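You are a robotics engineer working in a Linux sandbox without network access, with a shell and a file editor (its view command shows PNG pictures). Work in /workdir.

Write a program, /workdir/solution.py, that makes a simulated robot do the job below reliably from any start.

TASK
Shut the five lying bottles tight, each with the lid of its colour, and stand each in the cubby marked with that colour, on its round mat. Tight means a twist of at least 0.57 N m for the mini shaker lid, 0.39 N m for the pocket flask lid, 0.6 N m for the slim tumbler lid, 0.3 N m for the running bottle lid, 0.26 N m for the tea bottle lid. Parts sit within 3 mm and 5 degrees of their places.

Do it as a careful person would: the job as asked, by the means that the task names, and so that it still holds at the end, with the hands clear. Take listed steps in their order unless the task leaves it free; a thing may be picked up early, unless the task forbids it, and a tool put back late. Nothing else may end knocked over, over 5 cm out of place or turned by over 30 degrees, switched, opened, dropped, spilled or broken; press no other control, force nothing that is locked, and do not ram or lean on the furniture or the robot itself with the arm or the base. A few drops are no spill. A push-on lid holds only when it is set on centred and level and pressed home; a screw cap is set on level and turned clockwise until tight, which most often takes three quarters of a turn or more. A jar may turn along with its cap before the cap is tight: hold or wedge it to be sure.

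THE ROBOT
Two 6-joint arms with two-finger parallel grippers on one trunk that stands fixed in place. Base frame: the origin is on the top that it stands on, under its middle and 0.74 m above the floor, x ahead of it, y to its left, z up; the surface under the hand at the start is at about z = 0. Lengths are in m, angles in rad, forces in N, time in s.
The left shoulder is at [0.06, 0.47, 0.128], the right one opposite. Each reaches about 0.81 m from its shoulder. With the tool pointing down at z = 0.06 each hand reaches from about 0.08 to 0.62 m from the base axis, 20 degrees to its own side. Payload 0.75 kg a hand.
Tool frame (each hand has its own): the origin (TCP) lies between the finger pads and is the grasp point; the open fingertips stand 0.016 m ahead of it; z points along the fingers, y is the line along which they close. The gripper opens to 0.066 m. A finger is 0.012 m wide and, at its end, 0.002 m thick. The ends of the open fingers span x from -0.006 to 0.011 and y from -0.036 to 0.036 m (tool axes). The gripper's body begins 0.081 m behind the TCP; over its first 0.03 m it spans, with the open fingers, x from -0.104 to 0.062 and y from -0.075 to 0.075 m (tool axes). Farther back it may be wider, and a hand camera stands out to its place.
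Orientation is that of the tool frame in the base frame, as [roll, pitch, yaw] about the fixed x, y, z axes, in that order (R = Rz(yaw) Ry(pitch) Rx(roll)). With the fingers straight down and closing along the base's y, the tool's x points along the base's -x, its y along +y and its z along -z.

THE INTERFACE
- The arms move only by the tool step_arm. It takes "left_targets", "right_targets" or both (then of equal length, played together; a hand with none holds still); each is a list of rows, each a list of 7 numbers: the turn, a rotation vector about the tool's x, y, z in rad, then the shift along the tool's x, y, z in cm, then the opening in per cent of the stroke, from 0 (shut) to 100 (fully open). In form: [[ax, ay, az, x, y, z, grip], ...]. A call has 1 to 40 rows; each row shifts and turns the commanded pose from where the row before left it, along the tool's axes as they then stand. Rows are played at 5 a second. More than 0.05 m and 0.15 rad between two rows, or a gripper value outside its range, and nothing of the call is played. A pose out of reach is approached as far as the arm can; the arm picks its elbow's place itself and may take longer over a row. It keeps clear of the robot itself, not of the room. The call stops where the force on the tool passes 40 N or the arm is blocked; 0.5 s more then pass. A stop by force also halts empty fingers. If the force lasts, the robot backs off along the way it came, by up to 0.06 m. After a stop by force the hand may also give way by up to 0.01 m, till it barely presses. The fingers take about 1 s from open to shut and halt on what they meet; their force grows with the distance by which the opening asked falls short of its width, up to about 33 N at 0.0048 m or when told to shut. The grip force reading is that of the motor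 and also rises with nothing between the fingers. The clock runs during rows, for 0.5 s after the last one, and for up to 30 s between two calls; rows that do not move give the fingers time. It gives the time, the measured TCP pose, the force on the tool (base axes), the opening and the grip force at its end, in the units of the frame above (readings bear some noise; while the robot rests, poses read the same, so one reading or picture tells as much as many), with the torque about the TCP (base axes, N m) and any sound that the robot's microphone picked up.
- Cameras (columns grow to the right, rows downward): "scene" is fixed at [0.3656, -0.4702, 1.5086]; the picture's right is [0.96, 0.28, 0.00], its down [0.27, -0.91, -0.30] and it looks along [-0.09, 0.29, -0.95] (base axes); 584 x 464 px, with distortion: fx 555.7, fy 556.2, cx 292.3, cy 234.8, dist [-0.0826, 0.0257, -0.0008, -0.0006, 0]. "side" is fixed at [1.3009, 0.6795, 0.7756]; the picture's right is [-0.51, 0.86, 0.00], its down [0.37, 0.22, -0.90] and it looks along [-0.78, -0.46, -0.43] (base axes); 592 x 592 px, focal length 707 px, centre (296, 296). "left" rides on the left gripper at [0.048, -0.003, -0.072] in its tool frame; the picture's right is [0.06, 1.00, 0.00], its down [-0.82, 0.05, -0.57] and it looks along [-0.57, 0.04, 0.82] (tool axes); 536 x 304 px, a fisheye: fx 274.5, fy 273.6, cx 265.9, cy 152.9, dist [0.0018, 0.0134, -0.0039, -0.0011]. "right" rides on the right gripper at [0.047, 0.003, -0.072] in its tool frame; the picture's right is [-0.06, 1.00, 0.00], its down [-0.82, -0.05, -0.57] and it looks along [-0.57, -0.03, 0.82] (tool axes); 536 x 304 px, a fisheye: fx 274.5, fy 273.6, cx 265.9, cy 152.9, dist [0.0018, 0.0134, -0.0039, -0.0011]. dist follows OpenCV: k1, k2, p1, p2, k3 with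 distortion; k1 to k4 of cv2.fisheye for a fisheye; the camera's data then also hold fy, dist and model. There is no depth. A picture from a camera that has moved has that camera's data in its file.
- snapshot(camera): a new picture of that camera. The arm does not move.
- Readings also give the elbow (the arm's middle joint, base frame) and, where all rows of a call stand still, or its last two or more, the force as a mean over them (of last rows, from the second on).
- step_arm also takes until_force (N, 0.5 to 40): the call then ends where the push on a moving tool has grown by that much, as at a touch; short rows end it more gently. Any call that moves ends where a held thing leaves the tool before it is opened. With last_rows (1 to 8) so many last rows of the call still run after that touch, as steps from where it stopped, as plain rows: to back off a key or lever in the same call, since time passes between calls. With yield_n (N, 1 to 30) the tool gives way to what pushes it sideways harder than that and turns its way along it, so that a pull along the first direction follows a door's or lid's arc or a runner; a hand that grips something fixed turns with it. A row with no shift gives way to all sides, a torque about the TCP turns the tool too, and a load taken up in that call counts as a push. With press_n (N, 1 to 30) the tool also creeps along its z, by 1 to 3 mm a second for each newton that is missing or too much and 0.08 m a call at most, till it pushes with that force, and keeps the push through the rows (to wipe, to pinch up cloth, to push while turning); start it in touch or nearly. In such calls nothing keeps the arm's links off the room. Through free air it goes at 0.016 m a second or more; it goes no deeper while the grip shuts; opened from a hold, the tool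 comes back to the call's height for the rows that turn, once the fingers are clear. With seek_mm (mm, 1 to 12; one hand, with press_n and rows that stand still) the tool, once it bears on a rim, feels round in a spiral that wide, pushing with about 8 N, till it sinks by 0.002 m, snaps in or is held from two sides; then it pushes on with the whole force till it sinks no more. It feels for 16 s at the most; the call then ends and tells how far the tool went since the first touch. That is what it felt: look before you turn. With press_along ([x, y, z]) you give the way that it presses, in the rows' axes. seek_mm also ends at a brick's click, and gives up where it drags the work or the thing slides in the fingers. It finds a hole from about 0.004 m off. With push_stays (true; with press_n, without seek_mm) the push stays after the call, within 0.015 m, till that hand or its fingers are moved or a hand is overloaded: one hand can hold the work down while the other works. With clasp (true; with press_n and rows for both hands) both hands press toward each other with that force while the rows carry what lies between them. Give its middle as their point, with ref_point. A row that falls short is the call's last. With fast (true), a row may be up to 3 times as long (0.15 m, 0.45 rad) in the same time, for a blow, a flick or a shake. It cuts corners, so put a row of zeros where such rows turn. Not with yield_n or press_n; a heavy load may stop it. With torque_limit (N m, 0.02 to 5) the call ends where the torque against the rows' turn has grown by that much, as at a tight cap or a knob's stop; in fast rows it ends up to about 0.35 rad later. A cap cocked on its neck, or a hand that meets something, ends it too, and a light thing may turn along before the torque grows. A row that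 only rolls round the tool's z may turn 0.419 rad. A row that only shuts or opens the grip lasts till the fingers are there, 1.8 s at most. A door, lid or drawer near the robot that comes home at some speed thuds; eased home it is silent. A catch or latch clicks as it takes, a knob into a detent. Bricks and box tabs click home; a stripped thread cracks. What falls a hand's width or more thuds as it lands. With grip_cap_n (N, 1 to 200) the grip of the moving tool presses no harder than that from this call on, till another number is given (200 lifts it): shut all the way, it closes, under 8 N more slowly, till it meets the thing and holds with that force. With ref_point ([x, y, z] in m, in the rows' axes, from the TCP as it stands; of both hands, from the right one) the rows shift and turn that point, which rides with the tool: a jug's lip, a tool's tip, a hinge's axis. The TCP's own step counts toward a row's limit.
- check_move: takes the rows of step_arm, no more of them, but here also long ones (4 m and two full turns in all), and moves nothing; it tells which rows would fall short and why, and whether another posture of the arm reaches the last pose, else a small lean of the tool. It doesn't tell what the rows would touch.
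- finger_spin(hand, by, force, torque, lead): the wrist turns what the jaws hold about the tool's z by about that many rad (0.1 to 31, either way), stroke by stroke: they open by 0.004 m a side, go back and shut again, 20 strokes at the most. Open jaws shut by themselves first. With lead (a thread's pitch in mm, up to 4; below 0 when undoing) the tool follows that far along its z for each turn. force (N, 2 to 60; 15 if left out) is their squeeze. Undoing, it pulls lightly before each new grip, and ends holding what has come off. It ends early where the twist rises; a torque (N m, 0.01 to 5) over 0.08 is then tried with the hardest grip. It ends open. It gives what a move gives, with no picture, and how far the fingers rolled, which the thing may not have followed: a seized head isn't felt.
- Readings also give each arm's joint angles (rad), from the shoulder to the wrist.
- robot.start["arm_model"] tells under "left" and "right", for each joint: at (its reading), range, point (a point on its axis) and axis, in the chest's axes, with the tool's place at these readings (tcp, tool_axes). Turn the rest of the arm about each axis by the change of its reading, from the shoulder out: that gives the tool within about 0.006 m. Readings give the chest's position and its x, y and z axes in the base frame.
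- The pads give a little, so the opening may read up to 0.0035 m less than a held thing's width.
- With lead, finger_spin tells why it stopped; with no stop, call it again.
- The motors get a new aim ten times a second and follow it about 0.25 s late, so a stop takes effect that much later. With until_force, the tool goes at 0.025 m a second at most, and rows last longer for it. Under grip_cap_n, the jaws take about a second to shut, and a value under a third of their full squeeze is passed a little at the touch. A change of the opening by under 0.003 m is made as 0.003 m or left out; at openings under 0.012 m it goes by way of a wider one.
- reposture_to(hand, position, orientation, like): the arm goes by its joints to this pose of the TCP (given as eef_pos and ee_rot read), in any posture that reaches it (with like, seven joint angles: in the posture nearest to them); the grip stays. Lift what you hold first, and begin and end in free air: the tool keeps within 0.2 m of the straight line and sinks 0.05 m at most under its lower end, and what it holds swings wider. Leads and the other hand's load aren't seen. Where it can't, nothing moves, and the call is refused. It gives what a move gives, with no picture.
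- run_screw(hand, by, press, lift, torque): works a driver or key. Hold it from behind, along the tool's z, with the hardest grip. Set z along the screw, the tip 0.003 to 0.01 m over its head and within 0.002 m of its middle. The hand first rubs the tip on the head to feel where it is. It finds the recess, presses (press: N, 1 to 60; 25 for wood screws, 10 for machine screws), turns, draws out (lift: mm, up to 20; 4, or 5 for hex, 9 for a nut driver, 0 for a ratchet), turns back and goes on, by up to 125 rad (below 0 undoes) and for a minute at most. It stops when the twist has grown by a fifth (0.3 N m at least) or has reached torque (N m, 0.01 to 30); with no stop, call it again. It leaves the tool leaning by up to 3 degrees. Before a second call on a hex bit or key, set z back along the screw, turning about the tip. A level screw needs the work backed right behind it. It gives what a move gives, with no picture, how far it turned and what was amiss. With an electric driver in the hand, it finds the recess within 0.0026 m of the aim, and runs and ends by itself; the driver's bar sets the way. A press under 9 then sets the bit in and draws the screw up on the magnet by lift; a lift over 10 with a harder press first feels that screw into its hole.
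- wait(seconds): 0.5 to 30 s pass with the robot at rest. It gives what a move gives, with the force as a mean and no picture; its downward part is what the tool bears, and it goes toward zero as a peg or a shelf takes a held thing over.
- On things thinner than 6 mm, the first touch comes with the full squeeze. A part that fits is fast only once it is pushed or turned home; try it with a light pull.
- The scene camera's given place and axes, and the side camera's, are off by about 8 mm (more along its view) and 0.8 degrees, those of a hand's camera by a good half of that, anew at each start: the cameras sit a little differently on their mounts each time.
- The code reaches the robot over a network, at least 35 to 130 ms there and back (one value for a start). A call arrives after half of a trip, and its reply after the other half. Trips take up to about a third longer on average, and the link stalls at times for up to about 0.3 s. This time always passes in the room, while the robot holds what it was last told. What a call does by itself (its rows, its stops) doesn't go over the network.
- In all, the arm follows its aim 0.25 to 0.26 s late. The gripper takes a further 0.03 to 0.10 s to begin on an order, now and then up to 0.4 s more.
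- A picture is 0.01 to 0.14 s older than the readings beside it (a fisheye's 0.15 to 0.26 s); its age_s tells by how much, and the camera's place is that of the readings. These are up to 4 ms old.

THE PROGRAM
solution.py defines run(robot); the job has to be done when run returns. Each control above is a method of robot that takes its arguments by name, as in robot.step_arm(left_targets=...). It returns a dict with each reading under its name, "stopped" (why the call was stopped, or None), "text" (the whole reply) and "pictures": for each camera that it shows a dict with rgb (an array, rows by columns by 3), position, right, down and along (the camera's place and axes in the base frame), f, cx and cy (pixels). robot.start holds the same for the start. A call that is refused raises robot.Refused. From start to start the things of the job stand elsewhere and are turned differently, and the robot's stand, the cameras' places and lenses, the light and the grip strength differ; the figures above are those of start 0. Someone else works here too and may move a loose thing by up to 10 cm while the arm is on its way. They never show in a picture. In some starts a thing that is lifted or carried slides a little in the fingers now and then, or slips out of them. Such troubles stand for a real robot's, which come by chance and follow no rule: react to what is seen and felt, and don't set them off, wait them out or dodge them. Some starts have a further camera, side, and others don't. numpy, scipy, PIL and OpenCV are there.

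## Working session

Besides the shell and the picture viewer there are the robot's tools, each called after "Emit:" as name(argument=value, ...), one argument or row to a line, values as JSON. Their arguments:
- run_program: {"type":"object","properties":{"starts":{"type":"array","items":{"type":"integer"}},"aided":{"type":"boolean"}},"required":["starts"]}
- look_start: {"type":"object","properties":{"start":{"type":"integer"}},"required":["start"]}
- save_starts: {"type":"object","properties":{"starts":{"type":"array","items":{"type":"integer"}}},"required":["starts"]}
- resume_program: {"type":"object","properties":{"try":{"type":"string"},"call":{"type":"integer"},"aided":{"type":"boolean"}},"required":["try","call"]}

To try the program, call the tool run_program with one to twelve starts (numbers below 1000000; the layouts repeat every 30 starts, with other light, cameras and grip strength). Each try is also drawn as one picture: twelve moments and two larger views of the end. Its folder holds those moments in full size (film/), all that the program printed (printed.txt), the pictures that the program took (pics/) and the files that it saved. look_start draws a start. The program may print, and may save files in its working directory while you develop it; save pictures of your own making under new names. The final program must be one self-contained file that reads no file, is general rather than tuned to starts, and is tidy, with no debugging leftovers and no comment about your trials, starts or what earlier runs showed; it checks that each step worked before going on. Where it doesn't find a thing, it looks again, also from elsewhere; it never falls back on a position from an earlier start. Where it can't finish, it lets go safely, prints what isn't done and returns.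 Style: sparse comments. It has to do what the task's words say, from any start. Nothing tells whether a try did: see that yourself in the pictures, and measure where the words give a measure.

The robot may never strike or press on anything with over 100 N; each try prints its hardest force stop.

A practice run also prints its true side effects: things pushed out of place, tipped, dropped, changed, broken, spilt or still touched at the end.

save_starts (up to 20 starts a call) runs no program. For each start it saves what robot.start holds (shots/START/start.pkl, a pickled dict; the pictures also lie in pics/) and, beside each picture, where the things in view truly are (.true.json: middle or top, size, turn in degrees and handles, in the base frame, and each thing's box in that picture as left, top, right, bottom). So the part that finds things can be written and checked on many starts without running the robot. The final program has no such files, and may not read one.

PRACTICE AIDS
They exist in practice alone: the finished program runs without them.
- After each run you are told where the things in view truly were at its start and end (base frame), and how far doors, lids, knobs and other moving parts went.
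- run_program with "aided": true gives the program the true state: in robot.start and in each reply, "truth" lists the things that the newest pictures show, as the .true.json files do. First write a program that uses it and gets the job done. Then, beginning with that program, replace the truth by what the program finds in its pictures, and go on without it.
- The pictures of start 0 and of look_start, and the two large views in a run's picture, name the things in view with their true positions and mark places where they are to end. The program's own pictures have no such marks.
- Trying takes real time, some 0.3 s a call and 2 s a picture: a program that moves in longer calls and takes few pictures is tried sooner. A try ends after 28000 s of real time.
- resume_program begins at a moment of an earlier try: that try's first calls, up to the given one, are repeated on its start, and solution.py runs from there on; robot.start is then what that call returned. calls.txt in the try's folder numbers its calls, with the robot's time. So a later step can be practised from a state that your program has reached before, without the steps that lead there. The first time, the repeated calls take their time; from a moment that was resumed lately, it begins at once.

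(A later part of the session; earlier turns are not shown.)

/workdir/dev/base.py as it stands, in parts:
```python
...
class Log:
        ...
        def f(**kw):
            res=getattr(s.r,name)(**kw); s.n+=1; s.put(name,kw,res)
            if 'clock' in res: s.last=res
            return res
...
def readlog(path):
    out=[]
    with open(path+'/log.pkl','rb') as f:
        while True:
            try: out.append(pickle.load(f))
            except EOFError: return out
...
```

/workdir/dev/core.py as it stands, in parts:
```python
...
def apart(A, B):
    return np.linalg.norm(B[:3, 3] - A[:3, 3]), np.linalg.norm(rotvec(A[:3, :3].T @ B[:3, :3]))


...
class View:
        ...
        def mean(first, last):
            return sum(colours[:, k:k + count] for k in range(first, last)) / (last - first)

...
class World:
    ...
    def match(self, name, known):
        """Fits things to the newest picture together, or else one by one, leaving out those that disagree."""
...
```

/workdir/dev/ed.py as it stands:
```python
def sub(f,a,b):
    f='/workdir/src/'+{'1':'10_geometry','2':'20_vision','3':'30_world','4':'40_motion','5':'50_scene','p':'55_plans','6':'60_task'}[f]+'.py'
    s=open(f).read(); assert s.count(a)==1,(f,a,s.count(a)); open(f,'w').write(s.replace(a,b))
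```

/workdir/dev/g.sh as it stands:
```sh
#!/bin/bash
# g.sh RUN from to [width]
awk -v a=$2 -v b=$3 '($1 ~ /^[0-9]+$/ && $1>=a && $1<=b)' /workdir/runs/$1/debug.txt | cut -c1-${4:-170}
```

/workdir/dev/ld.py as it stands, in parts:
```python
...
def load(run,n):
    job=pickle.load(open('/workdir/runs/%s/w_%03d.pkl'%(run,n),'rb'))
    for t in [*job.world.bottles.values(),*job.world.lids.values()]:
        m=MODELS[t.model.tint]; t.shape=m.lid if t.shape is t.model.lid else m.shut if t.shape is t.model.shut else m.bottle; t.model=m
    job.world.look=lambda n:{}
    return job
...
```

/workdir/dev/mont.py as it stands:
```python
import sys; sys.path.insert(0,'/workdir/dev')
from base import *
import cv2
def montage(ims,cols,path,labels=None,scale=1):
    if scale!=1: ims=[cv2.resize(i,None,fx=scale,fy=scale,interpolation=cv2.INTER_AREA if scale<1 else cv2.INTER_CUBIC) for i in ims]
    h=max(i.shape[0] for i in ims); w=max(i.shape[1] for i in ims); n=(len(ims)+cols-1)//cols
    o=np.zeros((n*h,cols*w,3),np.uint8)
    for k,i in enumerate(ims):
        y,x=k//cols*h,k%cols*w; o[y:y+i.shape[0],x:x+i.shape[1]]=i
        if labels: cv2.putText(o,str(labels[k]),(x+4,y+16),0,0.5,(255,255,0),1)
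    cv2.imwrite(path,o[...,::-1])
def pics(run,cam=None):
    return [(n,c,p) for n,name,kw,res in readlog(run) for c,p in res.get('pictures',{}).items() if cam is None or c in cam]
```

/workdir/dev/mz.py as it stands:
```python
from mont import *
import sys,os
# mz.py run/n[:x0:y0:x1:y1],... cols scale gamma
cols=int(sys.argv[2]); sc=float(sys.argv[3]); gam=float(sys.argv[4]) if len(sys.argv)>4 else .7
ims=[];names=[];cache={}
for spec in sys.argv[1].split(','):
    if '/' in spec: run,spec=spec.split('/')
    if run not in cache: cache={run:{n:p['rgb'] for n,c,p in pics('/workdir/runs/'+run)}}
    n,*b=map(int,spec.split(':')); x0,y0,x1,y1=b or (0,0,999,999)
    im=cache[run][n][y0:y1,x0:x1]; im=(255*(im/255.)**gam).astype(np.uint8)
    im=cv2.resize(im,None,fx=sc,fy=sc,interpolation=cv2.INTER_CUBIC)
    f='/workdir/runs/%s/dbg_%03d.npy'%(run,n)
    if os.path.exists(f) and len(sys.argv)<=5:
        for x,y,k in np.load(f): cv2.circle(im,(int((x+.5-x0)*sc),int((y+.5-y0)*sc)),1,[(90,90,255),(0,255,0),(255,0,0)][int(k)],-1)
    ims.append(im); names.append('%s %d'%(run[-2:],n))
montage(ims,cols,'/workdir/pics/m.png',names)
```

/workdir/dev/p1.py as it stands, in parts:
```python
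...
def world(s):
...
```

Emit:
run_program(
  starts=[11005,12027,13019,14023,15020,16022,17013,18005,19009,20001,21010,22016],
  aided=true,
)

```text
start 11005: the program ran to its end; ended at 1373 s after 822 calls; force stops 0; side effects: none; picture: runs/029_start11005/film.png
truly, at the start (base frame, m): mini shaker middle [0.375, -0.424, 0.028], turned 95.0 degrees; pocket flask middle [0.426, 0.295, 0.024], turned 86.0 degrees; slim tumbler middle [0.397, -0.22, 0.027], turned 94.0 degrees; running bottle middle [0.301, 0.42, 0.027], turned 106.0 degrees; tea bottle middle [0.404, -0.296, 0.026], turned 91.0 degrees; mini shaker lid middle [0.368, 0.033, 0.015], turned 98.0 degrees; pocket flask lid middle [0.389, -0.111, 0.016], turned 88.0 degrees; slim tumbler lid middle [0.367, 0.111, 0.014], turned 91.0 degrees; running bottle lid middle [0.456, 0.0, 0.018], turned 103.0 degrees; tea bottle lid middle [0.438, 0.223, 0.014], turned 92.0 degrees
truly, at the end (base frame, m): mini shaker middle [0.215, 0.127, 0.085], turned 149.0 degrees; pocket flask middle [0.212, -0.257, 0.091], turned 7.0 degrees; slim tumbler middle [0.214, 0.256, 0.08], turned 116.0 degrees; running bottle middle [0.215, -0.128, 0.091], turned 36.0 degrees; tea bottle middle [0.212, 0.0, 0.087], turned -92.0 degrees; mini shaker lid middle [0.215, 0.127, 0.156], turned -7.0 degrees; pocket flask lid middle [0.212, -0.257, 0.17], turned -154.0 degrees; slim tumbler lid middle [0.214, 0.256, 0.145], turned -133.0 degrees; running bottle lid middle [0.215, -0.128, 0.172], turned 148.0 degrees; tea bottle lid middle [0.212, 0.0, 0.16], turned -87.0 degrees
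end 822 1373.2 real 3079

start 12027: the program ran to its end; ended at 1436 s after 816 calls; force stops 0; side effects: none; picture: runs/029_start12027/film.png
truly, at the start (base frame, m): mini shaker middle [0.372, -0.413, 0.028], turned 101.0 degrees; pocket flask middle [0.361, 0.336, 0.024], turned 88.0 degrees; slim tumbler middle [0.445, -0.148, 0.027], turned 98.0 degrees; running bottle middle [0.337, 0.442, 0.027], turned 97.0 degrees; tea bottle middle [0.426, -0.265, 0.026], turned 88.0 degrees; mini shaker lid middle [0.316, 0.041, 0.015], turned 104.0 degrees; pocket flask lid middle [0.338, -0.071, 0.016], turned 90.0 degrees; slim tumbler lid middle [0.392, 0.18, 0.014], turned 95.0 degrees; running bottle lid middle [0.428, 0.003, 0.018], turned 94.0 degrees; tea bottle lid middle [0.482, 0.253, 0.014], turned 89.0 degrees
truly, at the end (base frame, m): mini shaker middle [0.213, 0.178, 0.085], turned 122.0 degrees; pocket flask middle [0.212, -0.206, 0.091], turned 77.0 degrees; slim tumbler middle [0.215, 0.307, 0.08], turned 97.0 degrees; running bottle middle [0.215, -0.078, 0.091], turned 48.0 degrees; tea bottle middle [0.213, 0.05, 0.087], turned 106.0 degrees; mini shaker lid middle [0.213, 0.178, 0.156], turned 153.0 degrees; pocket flask lid middle [0.212, -0.206, 0.17], turned -14.0 degrees; slim tumbler lid middle [0.215, 0.307, 0.145], turned 94.0 degrees; running bottle lid middle [0.215, -0.078, 0.172], turned -75.0 degrees; tea bottle lid middle [0.213, 0.05, 0.16], turned -164.0 degrees
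end 816 1436.0 real 3037

start 13019: the program ran to its end; ended at 1382 s after 771 calls; force stops 0; side effects: none; picture: runs/029_start13019/film.png
truly, at the start (base frame, m): mini shaker middle [0.301, -0.484, 0.028], turned 92.0 degrees; pocket flask middle [0.431, 0.304, 0.024], turned 84.0 degrees; slim tumbler middle [0.352, -0.183, 0.027], turned 94.0 degrees; running bottle middle [0.326, 0.455, 0.027], turned 104.0 degrees; tea bottle middle [0.381, -0.325, 0.026], turned 85.0 degrees; mini shaker lid middle [0.323, -0.027, 0.015], turned 95.0 degrees; pocket flask lid middle [0.377, -0.101, 0.016], turned 86.0 degrees; slim tumbler lid middle [0.323, 0.148, 0.014], turned 91.0 degrees; running bottle lid middle [0.472, 0.031, 0.018], turned 101.0 degrees; tea bottle lid middle [0.465, 0.189, 0.014], turned 86.0 degrees
truly, at the end (base frame, m): mini shaker middle [0.213, 0.129, 0.085], turned 124.0 degrees; pocket flask middle [0.213, -0.255, 0.091], turned 44.0 degrees; slim tumbler middle [0.215, 0.257, 0.08], turned 109.0 degrees; running bottle middle [0.214, -0.128, 0.091], turned 22.0 degrees; tea bottle middle [0.212, -0.001, 0.087], turned -92.0 degrees; mini shaker lid middle [0.213, 0.129, 0.156], turned -102.0 degrees; pocket flask lid middle [0.213, -0.255, 0.17], turned 27.0 degrees; slim tumbler lid middle [0.215, 0.257, 0.145], turned -139.0 degrees; running bottle lid middle [0.214, -0.128, 0.172], turned -33.0 degrees; tea bottle lid middle [0.212, -0.001, 0.16], turned -179.0 degrees
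end 771 1382.3 real 3075

start 14023: the program ran to its end; ended at 1196 s after 653 calls; force stops 0; side effects: none; picture: runs/029_start14023/film.png
truly, at the start (base frame, m): mini shaker middle [0.426, -0.437, 0.028], turned 88.0 degrees; pocket flask middle [0.412, 0.283, 0.024], turned 86.0 degrees; slim tumbler middle [0.412, -0.198, 0.027], turned 94.0 degrees; running bottle middle [0.299, 0.386, 0.027], turned 96.0 degrees; tea bottle middle [0.433, -0.334, 0.026], turned 91.0 degrees; mini shaker lid middle [0.477, 0.018, 0.015], turned 91.0 degrees; pocket flask lid middle [0.375, -0.123, 0.016], turned 88.0 degrees; slim tumbler lid middle [0.382, 0.133, 0.014], turned 91.0 degrees; running bottle lid middle [0.382, -0.054, 0.018], turned 93.0 degrees; tea bottle lid middle [0.468, 0.186, 0.014], turned 92.0 degrees
truly, at the end (base frame, m): mini shaker middle [0.215, 0.129, 0.085], turned 140.0 degrees; pocket flask middle [0.214, -0.256, 0.091], turned 10.0 degrees; slim tumbler middle [0.215, 0.256, 0.08], turned 133.0 degrees; running bottle middle [0.214, -0.128, 0.091], turned 21.0 degrees; tea bottle middle [0.214, 0.0, 0.087], turned 147.0 degrees; mini shaker lid middle [0.215, 0.129, 0.156], turned -146.0 degrees; pocket flask lid middle [0.214, -0.256, 0.17], turned 29.0 degrees; slim tumbler lid middle [0.215, 0.256, 0.145], turned -123.0 degrees; running bottle lid middle [0.214, -0.128, 0.172], turned -131.0 degrees; tea bottle lid middle [0.214, 0.0, 0.16], turned -9.0 degrees
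end 653 1196.1 real 2653

start 15020: the program ran to its end; ended at 1226 s after 676 calls; force stops 0; side effects: none; picture: runs/029_start15020/film.png
truly, at the start (base frame, m): mini shaker middle [0.363, -0.456, 0.028], turned 100.0 degrees; pocket flask middle [0.366, 0.296, 0.024], turned 86.0 degrees; slim tumbler middle [0.322, -0.203, 0.027], turned 82.0 degrees; running bottle middle [0.318, 0.458, 0.027], turned 101.0 degrees; tea bottle middle [0.313, -0.305, 0.026], turned 95.0 degrees; mini shaker lid middle [0.32, -0.001, 0.015], turned 103.0 degrees; pocket flask lid middle [0.325, -0.11, 0.016], turned 88.0 degrees; slim tumbler lid middle [0.365, 0.127, 0.014], turned 79.0 degrees; running bottle lid middle [0.436, 0.026, 0.018], turned 98.0 degrees; tea bottle lid middle [0.308, 0.215, 0.014], turned 96.0 degrees
truly, at the end (base frame, m): mini shaker middle [0.164, 0.129, 0.085], turned 131.0 degrees; pocket flask middle [0.163, -0.255, 0.091], turned 87.0 degrees; slim tumbler middle [0.163, 0.256, 0.08], turned 142.0 degrees; running bottle middle [0.163, -0.128, 0.091], turned 24.0 degrees; tea bottle middle [0.163, -0.001, 0.087], turned -95.0 degrees; mini shaker lid middle [0.164, 0.129, 0.156], turned -108.0 degrees; pocket flask lid middle [0.163, -0.255, 0.17], turned -43.0 degrees; slim tumbler lid middle [0.163, 0.256, 0.145], turned -152.0 degrees; running bottle lid middle [0.163, -0.128, 0.172], turned 100.0 degrees; tea bottle lid middle [0.163, -0.001, 0.16], turned -38.0 degrees
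end 676 1226.4 real 2811

start 16022: the program ran to its end; ended at 1404 s after 791 calls; force stops 0; side effects: none; picture: runs/029_start16022/film.png
truly, at the start (base frame, m): mini shaker middle [0.336, -0.409, 0.028], turned 77.0 degrees; pocket flask middle [0.43, 0.31, 0.024], turned 84.0 degrees; slim tumbler middle [0.353, -0.227, 0.027], turned 84.0 degrees; running bottle middle [0.379, 0.4, 0.027], turned 95.0 degrees; tea bottle middle [0.371, -0.306, 0.026], turned 88.0 degrees; mini shaker lid middle [0.469, 0.029, 0.015], turned 80.0 degrees; pocket flask lid middle [0.375, -0.095, 0.016], turned 86.0 degrees; slim tumbler lid middle [0.38, 0.104, 0.014], turned 81.0 degrees; running bottle lid middle [0.451, -0.042, 0.018], turned 92.0 degrees; tea bottle lid middle [0.429, 0.211, 0.014], turned 89.0 degrees
truly, at the end (base frame, m): mini shaker middle [0.215, 0.128, 0.085], turned 149.0 degrees; pocket flask middle [0.213, -0.258, 0.091], turned 7.0 degrees; slim tumbler middle [0.216, 0.256, 0.08], turned 124.0 degrees; running bottle middle [0.214, -0.127, 0.091], turned 26.0 degrees; tea bottle middle [0.212, -0.001, 0.087], turned 159.0 degrees; mini shaker lid middle [0.215, 0.128, 0.156], turned -70.0 degrees; pocket flask lid middle [0.213, -0.258, 0.17], turned -67.0 degrees; slim tumbler lid middle [0.216, 0.256, 0.145], turned -150.0 degrees; running bottle lid middle [0.214, -0.127, 0.172], turned 107.0 degrees; tea bottle lid middle [0.212, -0.001, 0.16], turned -160.0 degrees
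end 791 1403.8 real 3162

start 17013: the program ran to its end; ended at 1202 s after 687 calls; force stops 0; side effects: none; picture: runs/029_start17013/film.png
truly, at the start (base frame, m): mini shaker middle [0.305, -0.413, 0.028], turned 81.0 degrees; pocket flask middle [0.41, 0.28, 0.024], turned 91.0 degrees; slim tumbler middle [0.395, -0.211, 0.027], turned 96.0 degrees; running bottle middle [0.289, 0.399, 0.027], turned 95.0 degrees; tea bottle middle [0.389, -0.31, 0.026], turned 84.0 degrees; mini shaker lid middle [0.412, 0.032, 0.015], turned 84.0 degrees; pocket flask lid middle [0.408, -0.128, 0.016], turned 93.0 degrees; slim tumbler lid middle [0.352, 0.119, 0.014], turned 93.0 degrees; running bottle lid middle [0.361, -0.043, 0.018], turned 92.0 degrees; tea bottle lid middle [0.482, 0.202, 0.014], turned 85.0 degrees
truly, at the end (base frame, m): mini shaker middle [0.213, 0.128, 0.085], turned 149.0 degrees; pocket flask middle [0.213, -0.256, 0.091], turned 10.0 degrees; slim tumbler middle [0.215, 0.256, 0.08], turned 147.0 degrees; running bottle middle [0.214, -0.128, 0.091], turned 30.0 degrees; tea bottle middle [0.213, 0.0, 0.087], turned 162.0 degrees; mini shaker lid middle [0.213, 0.128, 0.156], turned 40.0 degrees; pocket flask lid middle [0.213, -0.256, 0.17], turned 33.0 degrees; slim tumbler lid middle [0.215, 0.256, 0.145], turned -118.0 degrees; running bottle lid middle [0.214, -0.128, 0.172], turned -139.0 degrees; tea bottle lid middle [0.213, 0.0, 0.16], turned 167.0 degrees
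end 687 1201.8 real 2690

start 18005: the program ran to its end; ended at 1548 s after 878 calls; force stops 0; side effects: none; picture: runs/029_start18005/film.png
truly, at the start (base frame, m): mini shaker middle [0.339, -0.427, 0.028], turned 88.0 degrees; pocket flask middle [0.399, 0.293, 0.024], turned 90.0 degrees; slim tumbler middle [0.355, -0.2, 0.027], turned 83.0 degrees; running bottle middle [0.41, 0.376, 0.027], turned 92.0 degrees; tea bottle middle [0.416, -0.321, 0.026], turned 88.0 degrees; mini shaker lid middle [0.39, 0.027, 0.015], turned 91.0 degrees; pocket flask lid middle [0.389, -0.114, 0.016], turned 92.0 degrees; slim tumbler lid middle [0.389, 0.13, 0.014], turned 80.0 degrees; running bottle lid middle [0.46, -0.069, 0.018], turned 89.0 degrees; tea bottle lid middle [0.479, 0.196, 0.014], turned 89.0 degrees
truly, at the end (base frame, m): mini shaker middle [0.214, 0.129, 0.085], turned 120.0 degrees; pocket flask middle [0.211, -0.257, 0.091], turned 9.0 degrees; slim tumbler middle [0.214, 0.256, 0.08], turned 125.0 degrees; running bottle middle [0.213, -0.127, 0.091], turned 6.0 degrees; tea bottle middle [0.212, 0.001, 0.087], turned -90.0 degrees; mini shaker lid middle [0.214, 0.129, 0.156], turned 29.0 degrees; pocket flask lid middle [0.211, -0.257, 0.17], turned 47.0 degrees; slim tumbler lid middle [0.214, 0.256, 0.145], turned -144.0 degrees; running bottle lid middle [0.213, -0.127, 0.172], turned -83.0 degrees; tea bottle lid middle [0.212, 0.001, 0.16], turned -85.0 degrees
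417 Setback: the way to the green cubby is not free
452 Setback: the right hand is held back
end 878 1547.8 real 3356

start 19009: the program ran to its end; ended at 1323 s after 719 calls; force stops 0; side effects: none; picture: runs/029_start19009/film.png
truly, at the start (base frame, m): mini shaker middle [0.319, -0.412, 0.028], turned 78.0 degrees; pocket flask middle [0.414, 0.313, 0.024], turned 82.0 degrees; slim tumbler middle [0.433, -0.204, 0.027], turned 93.0 degrees; running bottle middle [0.389, 0.402, 0.027], turned 93.0 degrees; tea bottle middle [0.37, -0.295, 0.026], turned 87.0 degrees; mini shaker lid middle [0.446, 0.028, 0.015], turned 81.0 degrees; pocket flask lid middle [0.347, -0.09, 0.016], turned 84.0 degrees; slim tumbler lid middle [0.411, 0.128, 0.014], turned 90.0 degrees; running bottle lid middle [0.447, -0.043, 0.018], turned 90.0 degrees; tea bottle lid middle [0.434, 0.222, 0.014], turned 88.0 degrees
truly, at the end (base frame, m): mini shaker middle [0.213, 0.128, 0.085], turned 136.0 degrees; pocket flask middle [0.214, -0.256, 0.091], turned 11.0 degrees; slim tumbler middle [0.214, 0.255, 0.08], turned 130.0 degrees; running bottle middle [0.215, -0.127, 0.091], turned 26.0 degrees; tea bottle middle [0.213, 0.0, 0.087], turned -97.0 degrees; mini shaker lid middle [0.213, 0.128, 0.156], turned 137.0 degrees; pocket flask lid middle [0.214, -0.256, 0.17], turned 40.0 degrees; slim tumbler lid middle [0.214, 0.255, 0.145], turned -133.0 degrees; running bottle lid middle [0.215, -0.127, 0.172], turned 60.0 degrees; tea bottle lid middle [0.213, 0.0, 0.16], turned -71.0 degrees
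end 719 1323.0 real 2880

start 20001: the program ran to its end; ended at 1326 s after 778 calls; force stops 0; side effects: none; picture: runs/029_start20001/film.png
truly, at the start (base frame, m): mini shaker middle [0.363, -0.392, 0.028], turned 96.0 degrees; pocket flask middle [0.43, 0.354, 0.024], turned 76.0 degrees; slim tumbler middle [0.381, -0.159, 0.027], turned 95.0 degrees; running bottle middle [0.321, 0.529, 0.027], turned 101.0 degrees; tea bottle middle [0.391, -0.282, 0.026], turned 90.0 degrees; mini shaker lid middle [0.353, 0.065, 0.015], turned 99.0 degrees; pocket flask lid middle [0.319, -0.039, 0.016], turned 78.0 degrees; slim tumbler lid middle [0.349, 0.172, 0.014], turned 92.0 degrees; running bottle lid middle [0.442, 0.097, 0.018], turned 98.0 degrees; tea bottle lid middle [0.431, 0.237, 0.014], turned 91.0 degrees
truly, at the end (base frame, m): mini shaker middle [0.214, 0.177, 0.085], turned 126.0 degrees; pocket flask middle [0.213, -0.206, 0.091], turned 21.0 degrees; slim tumbler middle [0.214, 0.306, 0.08], turned 127.0 degrees; running bottle middle [0.214, -0.077, 0.091], turned 47.0 degrees; tea bottle middle [0.214, 0.049, 0.087], turned 125.0 degrees; mini shaker lid middle [0.214, 0.177, 0.156], turned -121.0 degrees; pocket flask lid middle [0.213, -0.206, 0.17], turned -147.0 degrees; slim tumbler lid middle [0.214, 0.306, 0.145], turned -134.0 degrees; running bottle lid middle [0.214, -0.077, 0.172], turned -81.0 degrees; tea bottle lid middle [0.214, 0.049, 0.16], turned -145.0 degrees
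end 778 1326.4 real 2882

start 21010: the program ran to its end; ended at 1235 s after 705 calls; force stops 0; side effects: none; picture: runs/029_start21010/film.png
truly, at the start (base frame, m): mini shaker middle [0.277, -0.398, 0.028], turned 86.0 degrees; pocket flask middle [0.406, 0.313, 0.024], turned 85.0 degrees; slim tumbler middle [0.393, -0.194, 0.027], turned 98.0 degrees; running bottle middle [0.37, 0.428, 0.027], turned 87.0 degrees; tea bottle middle [0.422, -0.32, 0.026], turned 92.0 degrees; mini shaker lid middle [0.347, 0.055, 0.015], turned 89.0 degrees; pocket flask lid middle [0.359, -0.092, 0.016], turned 87.0 degrees; slim tumbler lid middle [0.341, 0.135, 0.014], turned 95.0 degrees; running bottle lid middle [0.384, -0.02, 0.018], turned 84.0 degrees; tea bottle lid middle [0.443, 0.201, 0.014], turned 93.0 degrees
truly, at the end (base frame, m): mini shaker middle [0.213, 0.127, 0.085], turned 135.0 degrees; pocket flask middle [0.213, -0.255, 0.091], turned 24.0 degrees; slim tumbler middle [0.213, 0.256, 0.08], turned 72.0 degrees; running bottle middle [0.214, -0.129, 0.091], turned 19.0 degrees; tea bottle middle [0.215, 0.0, 0.087], turned 110.0 degrees; mini shaker lid middle [0.213, 0.127, 0.156], turned -127.0 degrees; pocket flask lid middle [0.213, -0.255, 0.17], turned -95.0 degrees; slim tumbler lid middle [0.213, 0.256, 0.145], turned 150.0 degrees; running bottle lid middle [0.214, -0.129, 0.172], turned -68.0 degrees; tea bottle lid middle [0.215, 0.0, 0.16], turned -128.0 degrees
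end 705 1235.1 real 2766

start 22016: the program ran to its end; ended at 1397 s after 794 calls; force stops 0; side effects: none; picture: runs/029_start22016/film.png
truly, at the start (base frame, m): mini shaker middle [0.329, -0.452, 0.028], turned 88.0 degrees; pocket flask middle [0.385, 0.339, 0.024], turned 88.0 degrees; slim tumbler middle [0.443, -0.16, 0.027], turned 93.0 degrees; running bottle middle [0.366, 0.52, 0.027], turned 91.0 degrees; tea bottle middle [0.409, -0.276, 0.026], turned 89.0 degrees; mini shaker lid middle [0.378, 0.003, 0.015], turned 91.0 degrees; pocket flask lid middle [0.36, -0.068, 0.016], turned 90.0 degrees; slim tumbler lid middle [0.422, 0.172, 0.014], turned 90.0 degrees; running bottle lid middle [0.41, 0.074, 0.018], turned 88.0 degrees; tea bottle lid middle [0.463, 0.242, 0.014], turned 90.0 degrees
truly, at the end (base frame, m): mini shaker middle [0.214, 0.179, 0.085], turned 135.0 degrees; pocket flask middle [0.213, -0.206, 0.091], turned 79.0 degrees; slim tumbler middle [0.214, 0.306, 0.08], turned 109.0 degrees; running bottle middle [0.213, -0.078, 0.091], turned 36.0 degrees; tea bottle middle [0.214, 0.05, 0.087], turned 152.0 degrees; mini shaker lid middle [0.214, 0.179, 0.156], turned -134.0 degrees; pocket flask lid middle [0.213, -0.206, 0.17], turned -81.0 degrees; slim tumbler lid middle [0.214, 0.306, 0.145], turned -45.0 degrees; running bottle lid middle [0.213, -0.078, 0.172], turned -105.0 degrees; tea bottle lid middle [0.214, 0.05, 0.16], turned 179.0 degrees
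end 794 1396.5 real 3000
```

```bash
cd /workdir/dev; cat fin.py; OMP_NUM_THREADS=1 python3 fin.py '029*' | tail -22; sh g.sh 029_start18005 395 456 150 | grep -v "glide\|Traceback"
```

```text
"""last estimated offset from the mat against the truth"""
import re,glob,sys,numpy as np
from base import readlog
N={'bl':('pocket flask',-2),'gr':('running bottle',-1),'or':('tea bottle',0),'pi':('mini shaker',1),'cr':('slim tumbler',2)}
R={k:[] for k in N}
for d in sorted(sum((glob.glob('/workdir/runs/'+p) for p in sys.argv[1].split(',')),[])):
    s=int(d.split('start')[1])%30; x0,y0=(.2135,.05) if s in(0,4,9,11,17,21,26,27) else (.1635,0) if s in (6,7,14,15,20,22) else (.2135,0)
    last={}
    for n,k,kw,r in readlog(d):
        for t in r.get('truth',[]) if k=='snapshot' else []: last[t['name']]=t
    txt=open(d+'/debug.txt').read()
    for k,(name,i) in N.items():
        m=re.findall(r'off %sS  \[ *(-?[\d.]+) +(-?[\d.]+) *\]'%k,txt); t=last[name]
        e=(np.array(t['centre'][:2])-[x0,y0+.128*i])*1000
        if m and np.abs(e).max()<9: R[k].append([*map(float,m[-1]),*e,len(m)-2,s,x0])
for k,a in R.items():
    a=np.array(a); d=a[:,2:4]-a[:,:2]; r=np.hypot(a[:,2],a[:,3]); print(k,len(a),'true mean',a[:,2:4].mean(0).round(1),'sd',a[:,2:4].std(0).round(1),'| true-est',d.mean(0).round(1),d.std(0).round(1),'| worst',np.sort(r)[-4:].round(1),'re-entries %.1f'%a[:,4].mean())
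bl 12 true mean [-0.7 -0.1] sd [0.8 0.9] | true-est [-0.7 -0.1] [0.6 0.4] | worst [1.5 1.8 2.1 2.7] re-entries 1.7
gr 12 true mean [0.5 0.3] sd [0.7 0.6] | true-est [ 0.3 -0.1] [0.4 0.3] | worst [1.1 1.5 1.5 1.8] re-entries 3.0
or 12 true mean [-0.4 -0.3] sd [1.  0.6] | true-est [-0.1  0. ] [0.7 0.3] | worst [1.5 1.8 1.8 1.8] re-entries 1.0
pi 12 true mean [0.3 0.2] sd [0.8 0.8] | true-est [ 0.1 -0. ] [0.7 0.3] | worst [1.1 1.5 1.8 1.8] re-entries 1.2
cr 12 true mean [0.8 0.1] sd [0.8 0.5] | true-est [-0.1 -0.2] [0.3 0.2] | worst [1.5 1.8 1.8 2.5] re-entries 1.8
395   off orS held [0.4 1.3]
395 > release right
398 look right d1.3 rack:38/0 orS:75/0(5,-2,0) 
398   off orS  [-0.1  1.5]
398   off orS  [-0.1  1.5]
400 look right d0.1 rack:86/3 bl:13/0(8,-5,-0) orS:34/2(5,-3,0) 
401   off orS  [-0.2  1.1]
401 > next_step
402 look scene d0.5 bl:49/0(8,-4,-0) grS:33/6(-3,-6,0) blL:12/0(1,-3,0) crL:26/1(6,-4,0) 
402 STEP shelve grS r 756.5 
402 > pick right grS
404 look right d0.7 grS:74/8(-3,-5,-0) 
406 look right d0.2 grS:71/2(-3,-5,-0) 
411 look right d0.6 grS:93/4(-3,-5,-0) 
411 > close_on right grS
417 look right d0.0 grS*:83/2(-2,-6,-0) 
417 > carry_in right
417 Setback: the way to the green cubby is not free
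417 > let_go
417 > free_hand left
418 > free_hand right
420 > put_aside right
420 > stand right
422 look right d0.0 grS*:86/4(-2,-4,-0) 
422 > lower right
427 > release right
430 look right d0.6 grS:93/5(-2,-4,0) 
431 > survey
432 look scene d1.1 bl:49/0(8,-4,-0) cr:42/0(2,-4,0) grS:37/4(-2,-4,0) blL:54/0(2,-5,0) crL:27/1(6,-5,0) 
434 look left d0.2 rack:9/0 bl:39/0(8,-3,-0) crL:9/9(6,-5,0) 
436 look left d0.8 bl:75/0(7,-3,-0) blL:54/0(2,-4,0) crL:12/14(6,-5,0) 
438 look left d0.3 rack:157/0 bl:68/0(7,-3,-0) cr:24/17(2,-5,0) blL:50/0(2,-4,0) crL:11/0(4,-4,0) 
441 look right d0.4 rack:8/0 cr:35/0(1,-4,0) blL:22/0(2,-5,0) 
443 look right d0.8 cr:35/1(1,-4,0) grS:17/3(-2,-4,0) blL:52/1(2,-5,-0) crL:13/5(4,-4,0) 
445 look right d0.3 rack:158/0 bl:49/2(7,-4,-0) cr:65/0(1,-4,0) blL:14/0(2,-5,0) crL:13/2(5,-5,0) 
446 > next_step
447 look scene d1.1 bl:49/0(7,-4,-0) cr:42/0(1,-4,0) grS:37/4(-2,-4,0) blL:54/0(2,-5,0) crL:27/1(6,-5,0) 
447 STEP shut bl l 845.1 
447 > pick right blL
449 look right d0.5 rack:21/0 cr:81/12(1,-4,0) blL:103/1(2,-6,0) 
451 look right d0.3 rack:15/0 cr:72/0(1,-4,0) blL:109/0(2,-6,-0) 
452 Setback: the right hand is held back
452 > let_go
452 > free_hand left
453 > free_hand right
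455 > survey
456 look scene d1.0 bl:49/0(8,-4,-0) cr:42/0(1,-4,0) grS:36/4(-2,-4,0) blL:54/0(2,-5,-0) crL:27/0(6,-5,0) 
```

```bash
cd /workdir/runs; for r in 029*; do echo -n "${r:9} "; awk '/> screw/{printf " | %s:",$5} /roll .* of 0.30/{gsub(/[{}]/,""); printf " %.2f%s(%s)",$7,($8=="STOP"?"!":"-"),$3}' $r/debug.txt; echo; done; grep -c "slip" 029*/debug.txt | tr '\n' ' '; grep -h " slip " 029*/debug.txt | awk '{print $3,$4,$5,$6,$7}' | tr '\n' ';'
```

```text
11005  | piS: 0.68!(0.18) | crS: 0.72-(0.27) 0.70!(0.17) | orS: 0.31!(0.14) | blS: 0.47!(0.27) | grS: 0.36!(0.07)
12027  | blS: 0.47!(0.10) | crS: 0.72!(0.16) | orS: 0.31!(0.11) | grS: 0.36!(0.11) | piS: 0.68!(0.15)
13019  | blS: 0.47!(0.12) | crS: 0.72!(0.17) | orS: 0.31!(0.03) | piS: 0.68!(0.22) | grS: 0.36!(0.11)
14023  | grS: 0.36!(0.17) | orS: 0.31!(0.08) | blS: 0.47!(0.12) | crS: 0.72!(0.23) | piS: 0.68!(0.21)
15020  | crS: 0.72!(0.22) | orS: 0.31!(0.06) | blS: 0.47!(0.20) | piS: 0.68!(0.15) | grS: 0.36!(0.10)
16022  | crS: 0.72-(0.28) 0.70!(0.16) | orS: 0.31!(0.02) | blS: 0.47-(0.27) 0.46!(0.08) | piS: 0.68!(0.19) | grS: 0.36!(0.08)
17013  | grS: 0.36!(0.10) | orS: 0.31!(0.10) | blS: 0.47!(0.10) | crS: 0.72!(0.21) | piS: 0.68!(0.19)
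18005  | grS: 0.36!(0.09) | piS: 0.68!(0.15) | orS: 0.31!(0.07) | blS: 0.47!(0.18) | crS: 0.72!(0.12)
19009  | orS: 0.31!(0.13) | blS: 0.47!(0.11) | crS: 0.72-(0.27) 0.70!(0.12) | piS: 0.68!(0.15) | grS: 0.36!(0.09)
20001  | piS: 0.68!(0.16) | orS: 0.31!(0.12) | crS: 0.72!(0.14) | blS: 0.47!(0.12) | grS: 0.36!(0.02)
21010  | blS: 0.47!(0.15) | grS: 0.36!(0.16) | orS: 0.31!(0.03) | crS: 0.72-(0.27) 0.70!(0.02) | piS: 0.68-(0.27) 0.67!(0.01)
22016  | orS: 0.31!(0.10) | blS: 0.47!(0.23) | crS: 0.72-(0.27) 0.70!(0.16) | piS: 0.68!(0.15) | grS: 0.36!(0.11)
029_start11005/debug.txt:3 029_start12027/debug.txt:4 029_start13019/debug.txt:1 029_start14023/debug.txt:2 029_start15020/debug.txt:5 029_start16022/debug.txt:0 029_start17013/debug.txt:1 029_start18005/debug.txt:2 029_start19009/debug.txt:1 029_start20001/debug.txt:0 029_start21010/debug.txt:0 029_start22016/debug.txt:3 pi [1.4 0.6]  ;gr [3. 0.4]  ;grS [0.2 1.6]  ;grS [0.7 0.4]  ;grS [0.9 3.4]  ;pi [5.5 1.6]  ;pi [3.8 0.8]  ;cr [0.4 1.9]  ;gr [3.6 0.2]  ;pi [7.3 0.4]  ;orL [1.8 4.2]  ;bl [1.4 2. ] ;blL [1.7 3.4]  ;pi [7.2 1.7]  ;gr [3.3 0.6]  ;grS [0.8 0.3]  ;grS [7.6 0.2]  ;or [5.1 1.4]  ;or [1.4 1.3]  ;pi [1.7 0.4]  ;grS [2.1 2.9]  ;grS [2. 2.7]  ;
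```

```bash
cd /workdir/dev; sh g.sh 029_start18005 447 455 150; grep -A9 "^452 Traceback" ../runs/029_start18005/debug.txt | cut -c1-120;  python3 - <<'E'
import numpy as np
from base import readlog
np.set_printoptions(precision=1,suppress=True)
for n,k,kw,res in readlog('../runs/029_start18005'):
    if 447<n<456 and k=='step_arm' and 'right_targets' in kw: print(n,len(kw['right_targets']),np.array(res['right_eef_pos'])*1000,res['right_contact_force'],res['right_joint angles'],np.sum(kw['right_targets'],0)[:6].round(3).tolist())
    if n>456: break
E
OMP_NUM_THREADS=1 python3 mz.py 029_start18005/449,451 2 1.4
```

```text
447 look scene d1.1 bl:49/0(7,-4,-0) cr:42/0(1,-4,0) grS:37/4(-2,-4,0) blL:54/0(2,-5,0) crL:27/1(6,-5,0) 
447 STEP shut bl l 845.1 
447 > pick right blL
449 look right d0.5 rack:21/0 cr:81/12(1,-4,0) blL:103/1(2,-6,0) 
450   glide r [ 2.8  2.8  1.7  0.4 -0.5  0.3] q3 1.38
451 look right d0.3 rack:15/0 cr:72/0(1,-4,0) blL:109/0(2,-6,-0) 
452   glide r [ 3.2  3.3  4.6  0.4 -0.5 -0.2] q3 1.38
452 Setback: the right hand is held back
452 Traceback (most recent call last):
452 > let_go
452 > free_hand left
453   glide l [-0.5  1.4 -1.3 -0.1  0.5 -0.1] q3 1.69
453 > free_hand right
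454   glide r [-1.6 -1.4 -7.2 -0.5  0.6 -0. ] q3 1.38
455 > survey
452 Traceback (most recent call last):
  File "/workdir/dev/wrap.py", line 41, in g
    return f(s,*a,**k)
  File "/workdir/dev/core.py", line 1678, in pick
    if self.approach(arm, thing, grip, toward):
       ~~~~~~~~~~~~~^^^^^^^^^^^^^^^^^^^^^^^^^^
  File "/workdir/dev/core.py", line 1662, in approach
    arm.settle(short_by(clear - 0.015), 0.002)
    ~~~~~~~~~~^^^^^^^^^^^^^^^^^^^^^^^^^^^^^^^^
  File "/workdir/dev/core.py", line 1004, in settle
448 26 [ 383.7 -118.2   72.1] [-7.3, -8.7, -0.6] [0.815, 0.478, 0.0, 1.417, 0.031, 1.234, 2.721] [0.006, 0.028, 1.842, 19.25, 19.149, 23.905]
450 4 [ 390.3 -109.9   63.9] [-5.7, -6.0, 0.6] [0.815, 0.51, 0.0, 1.391, 0.037, 1.211, 2.724] [0.002, 0.013, 0.011, 0.66, 0.278, 0.989]
452 4 [ 390.8 -109.4   63.7] [1.7, 2.7, 3.2] [0.815, 0.511, 0.0, 1.389, 0.037, 1.208, 2.733] [0.002, -0.001, 0.009, -0.34, 0.022, 0.161]
454 4 [ 388.8 -111.2   66.1] [-1.2, 0.2, -4.9] [0.813, 0.51, 0.0, 1.384, 0.04, 1.229, 2.733] [-0.006, 0.015, -0.002, 0.346, 0.052, -1.755]
455 26 [ 271.4 -540.1  296.8] [5.4, -1.3, 4.0] [-0.354, -0.438, 0.0, 1.768, 0.038, 1.789, -0.264] [-0.0, -0.048, -1.861, -20.949, -17.461, -24.018]
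```

View /workdir/pics/m.png

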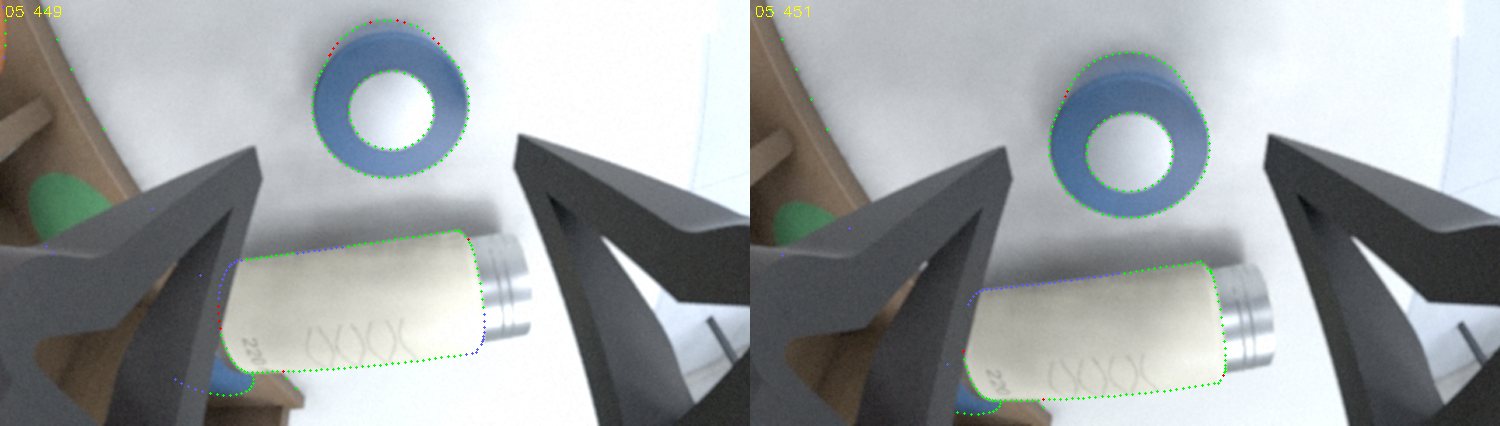

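```bash
cd /workdir/dev; python3 - <<'E'
import numpy as np,glob
from base import readlog
np.set_printoptions(precision=1,suppress=True)
for s,ns in (('2021',[135,137,138,139]),('5023',[383,385])):
    for n,k,kw,res in readlog('../runs/028_start'+s):
        if n in ns: h='left' if 'left_targets' in kw else 'right'; print(s,n,res[h+'_contact_force'])
        if n>max(ns): break
F=[]
for r in glob.glob('../runs/029*')[:5]:
    for n,k,kw,res in readlog(r):
        if k=='step_arm': h='left' if 'left_targets' in kw else 'right'; F.append((np.hypot(*res[h+'_contact_force'][:2]),res[h+'_contact_force'][2]))
F=np.array(F); print(np.percentile(F,[0,1,50,90,99,100],0))
E
```

```text
2021 135 [-1.5, 4.3, 1.0]
2021 137 [7.8, 12.1, 0.6]
2021 138 [20.0, 16.5, -0.2]
2021 139 [28.3, 22.0, -1.7]
5023 383 [13.8, -16.2, -1.7]
5023 385 [22.3, -26.3, 1.2]
[[ 0.  -9.3]
 [ 0.3 -7.4]
 [ 5.9 -0.1]
 [16.8  4.1]
 [21.7 10.9]
 [24.4 22.1]]
```

```bash
cd /workdir/dev; python3 - <<'E'
from ed import sub
sub('4','''            stuck = apart(start, self.T)[0] < 0.0018
''','''            pushed = np.linalg.norm(self.world.reading[self.side + '_contact_force'][:2]) > 20
            stuck = pushed and apart(start, self.T)[0] < 0.0018
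''')
E
cat > fin2.py <<'E'
"""per release in a cubby: held estimate, free estimate, truth before and after"""
import re,glob,sys,numpy as np
from base import readlog
np.set_printoptions(precision=1,suppress=True,linewidth=200)
N={'bl':('pocket flask',-2),'gr':('running bottle',-1),'or':('tea bottle',0),'pi':('mini shaker',1),'cr':('slim tumbler',2)}
R={k:[] for k in N}; tags={k:[] for k in N}
for d in sorted(sum((glob.glob('/workdir/runs/'+p) for p in sys.argv[1].split(',')),[])):
    s=int(d.split('start')[1])%30; x0,y0=(.2135,.05) if s in(0,4,9,11,17,21,26,27) else (.1635,0) if s in (6,7,14,15,20,22) else (.2135,0)
    T={n:{t['name']:t for t in r.get('truth',[])} for n,k,kw,r in readlog(d) if k=='snapshot'}
    L=open(d+'/debug.txt').read().split('\n'); held=None
    for l in L:
        m=re.match(r'(\d+) +off (..)S (held)? ?\[ *(-?[\d.]+) +(-?[\d.]+) *\]',l)
        if not m: continue
        if m[3]: held=[float(m[4]),float(m[5])]
        elif held:
            name,i=N[m[2]]; t=T[int(m[1])].get(name)
            if t: R[m[2]].append([*held,float(m[4]),float(m[5]),*((np.array(t['centre'][:2])-[x0,y0+.128*i])*1000),x0]); tags[m[2]].append('%s/%s'%(d[14:],m[1]))
            held=None
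for k,a in R.items():
    a=np.array(a); f=lambda d:'%s+-%s'%(d.mean(0),d.std(0))
    print(k,len(a),'free-held',f(a[:,2:4]-a[:,:2]),'true-held',f(a[:,4:6]-a[:,:2]),'true-free',f(a[:,4:6]-a[:,2:4]),'true-avg',f(a[:,4:6]-.7*a[:,2:4]-.3*a[:,:2]),'|free|',np.percentile(np.hypot(a[:,2],a[:,3]),[50,75,90]))
import pickle; pickle.dump((R,tags),open('/tmp/fin2.pkl','wb'))
E
python3 fin2.py '028*,029*'; python3 - <<'E'
import pickle,numpy as np
np.set_printoptions(precision=1,suppress=True)
R,t=pickle.load(open('/tmp/fin2.pkl','rb'))
for a,n in zip(R['bl'],t['bl']): a=np.array(a); print(n,a[4:6]-a[2:4],end='; ')
E
```

```text
bl 29 free-held [0.3 0.3]+-[0.9 1.4] true-held [-0.2  0.1]+-[0.9 1.3] true-free [-0.5 -0.2]+-[0.7 0.4] true-avg [-0.4 -0.1]+-[0.6 0.5] |free| [1.  1.4 2.7]
gr 40 free-held [-1.6 -0.1]+-[1.4 1.4] true-held [-1.1 -0.2]+-[1.5 1.6] true-free [ 0.5 -0.1]+-[0.6 0.3] true-avg [-0.  -0.1]+-[0.7 0.6] |free| [1.6 2.8 3.4]
or 27 free-held [-0.6  0.1]+-[0.9 0.4] true-held [-0.6  0. ]+-[1.1 0.5] true-free [-0.  -0.1]+-[0.6 0.4] true-avg [-0.2 -0.1]+-[0.7 0.4] |free| [1.1 1.6 2. ]
pi 26 free-held [-0.3  0.5]+-[0.5 0.3] true-held [0.1 0.4]+-[0.7 0.4] true-free [ 0.4 -0.1]+-[0.5 0.3] true-avg [0.3 0.1]+-[0.5 0.3] |free| [0.9 1.4 1.6]
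cr 33 free-held [1.3 0.1]+-[0.9 0.3] true-held [1.6 0. ]+-[0.9 0.4] true-free [ 0.3 -0.1]+-[0.6 0.3] true-avg [ 0.7 -0. ]+-[0.5 0.3] |free| [1.2 1.9 2.5]
028_start10022/763 [-0.2  0.2]; 028_start1015/522 [ 0.3 -0.6]; 028_start1017/117 [0.1 0. ]; 028_start1019/294 [ 0. -0.]; 028_start2021/321 [-1.2 -0.5]; 028_start3015/123 [-1.6 -0.8]; 028_start4014/131 [ 0.5 -0.4]; 028_start5023/250 [-0.8  0. ]; 028_start6017/401 [-2.3 -0.6]; 028_start7010/116 [-0.4  0.7]; 028_start8006/283 [-0.2 -0.5]; 028_start9028/483 [0.6 0.1]; 028_start9028/509 [-0.5  0.4]; 029_start11005/592 [-0.8 -0.9]; 029_start11005/633 [-0.6 -0.7]; 029_start11005/646 [-0.8 -0.2]; 029_start12027/139 [-0.2 -0.6]; 029_start13019/145 [-0.6  0.2]; 029_start14023/373 [ 0.7 -0.6]; 029_start15020/393 [-0.5  0.5]; 029_start16022/422 [-0.2 -0.2]; 029_start16022/442 [-0.6 -0.2]; 029_start17013/454 [-1.  -0.7]; 029_start18005/582 [-0.8 -0.3]; 029_start18005/617 [-1.9  0.1]; 029_start19009/255 [-0.2 -0.7]; 029_start20001/586 [-0.5  0. ]; 029_start21010/116 [-0.4  0.4]; 029_start22016/270 [-0.5  0.5]; 
```

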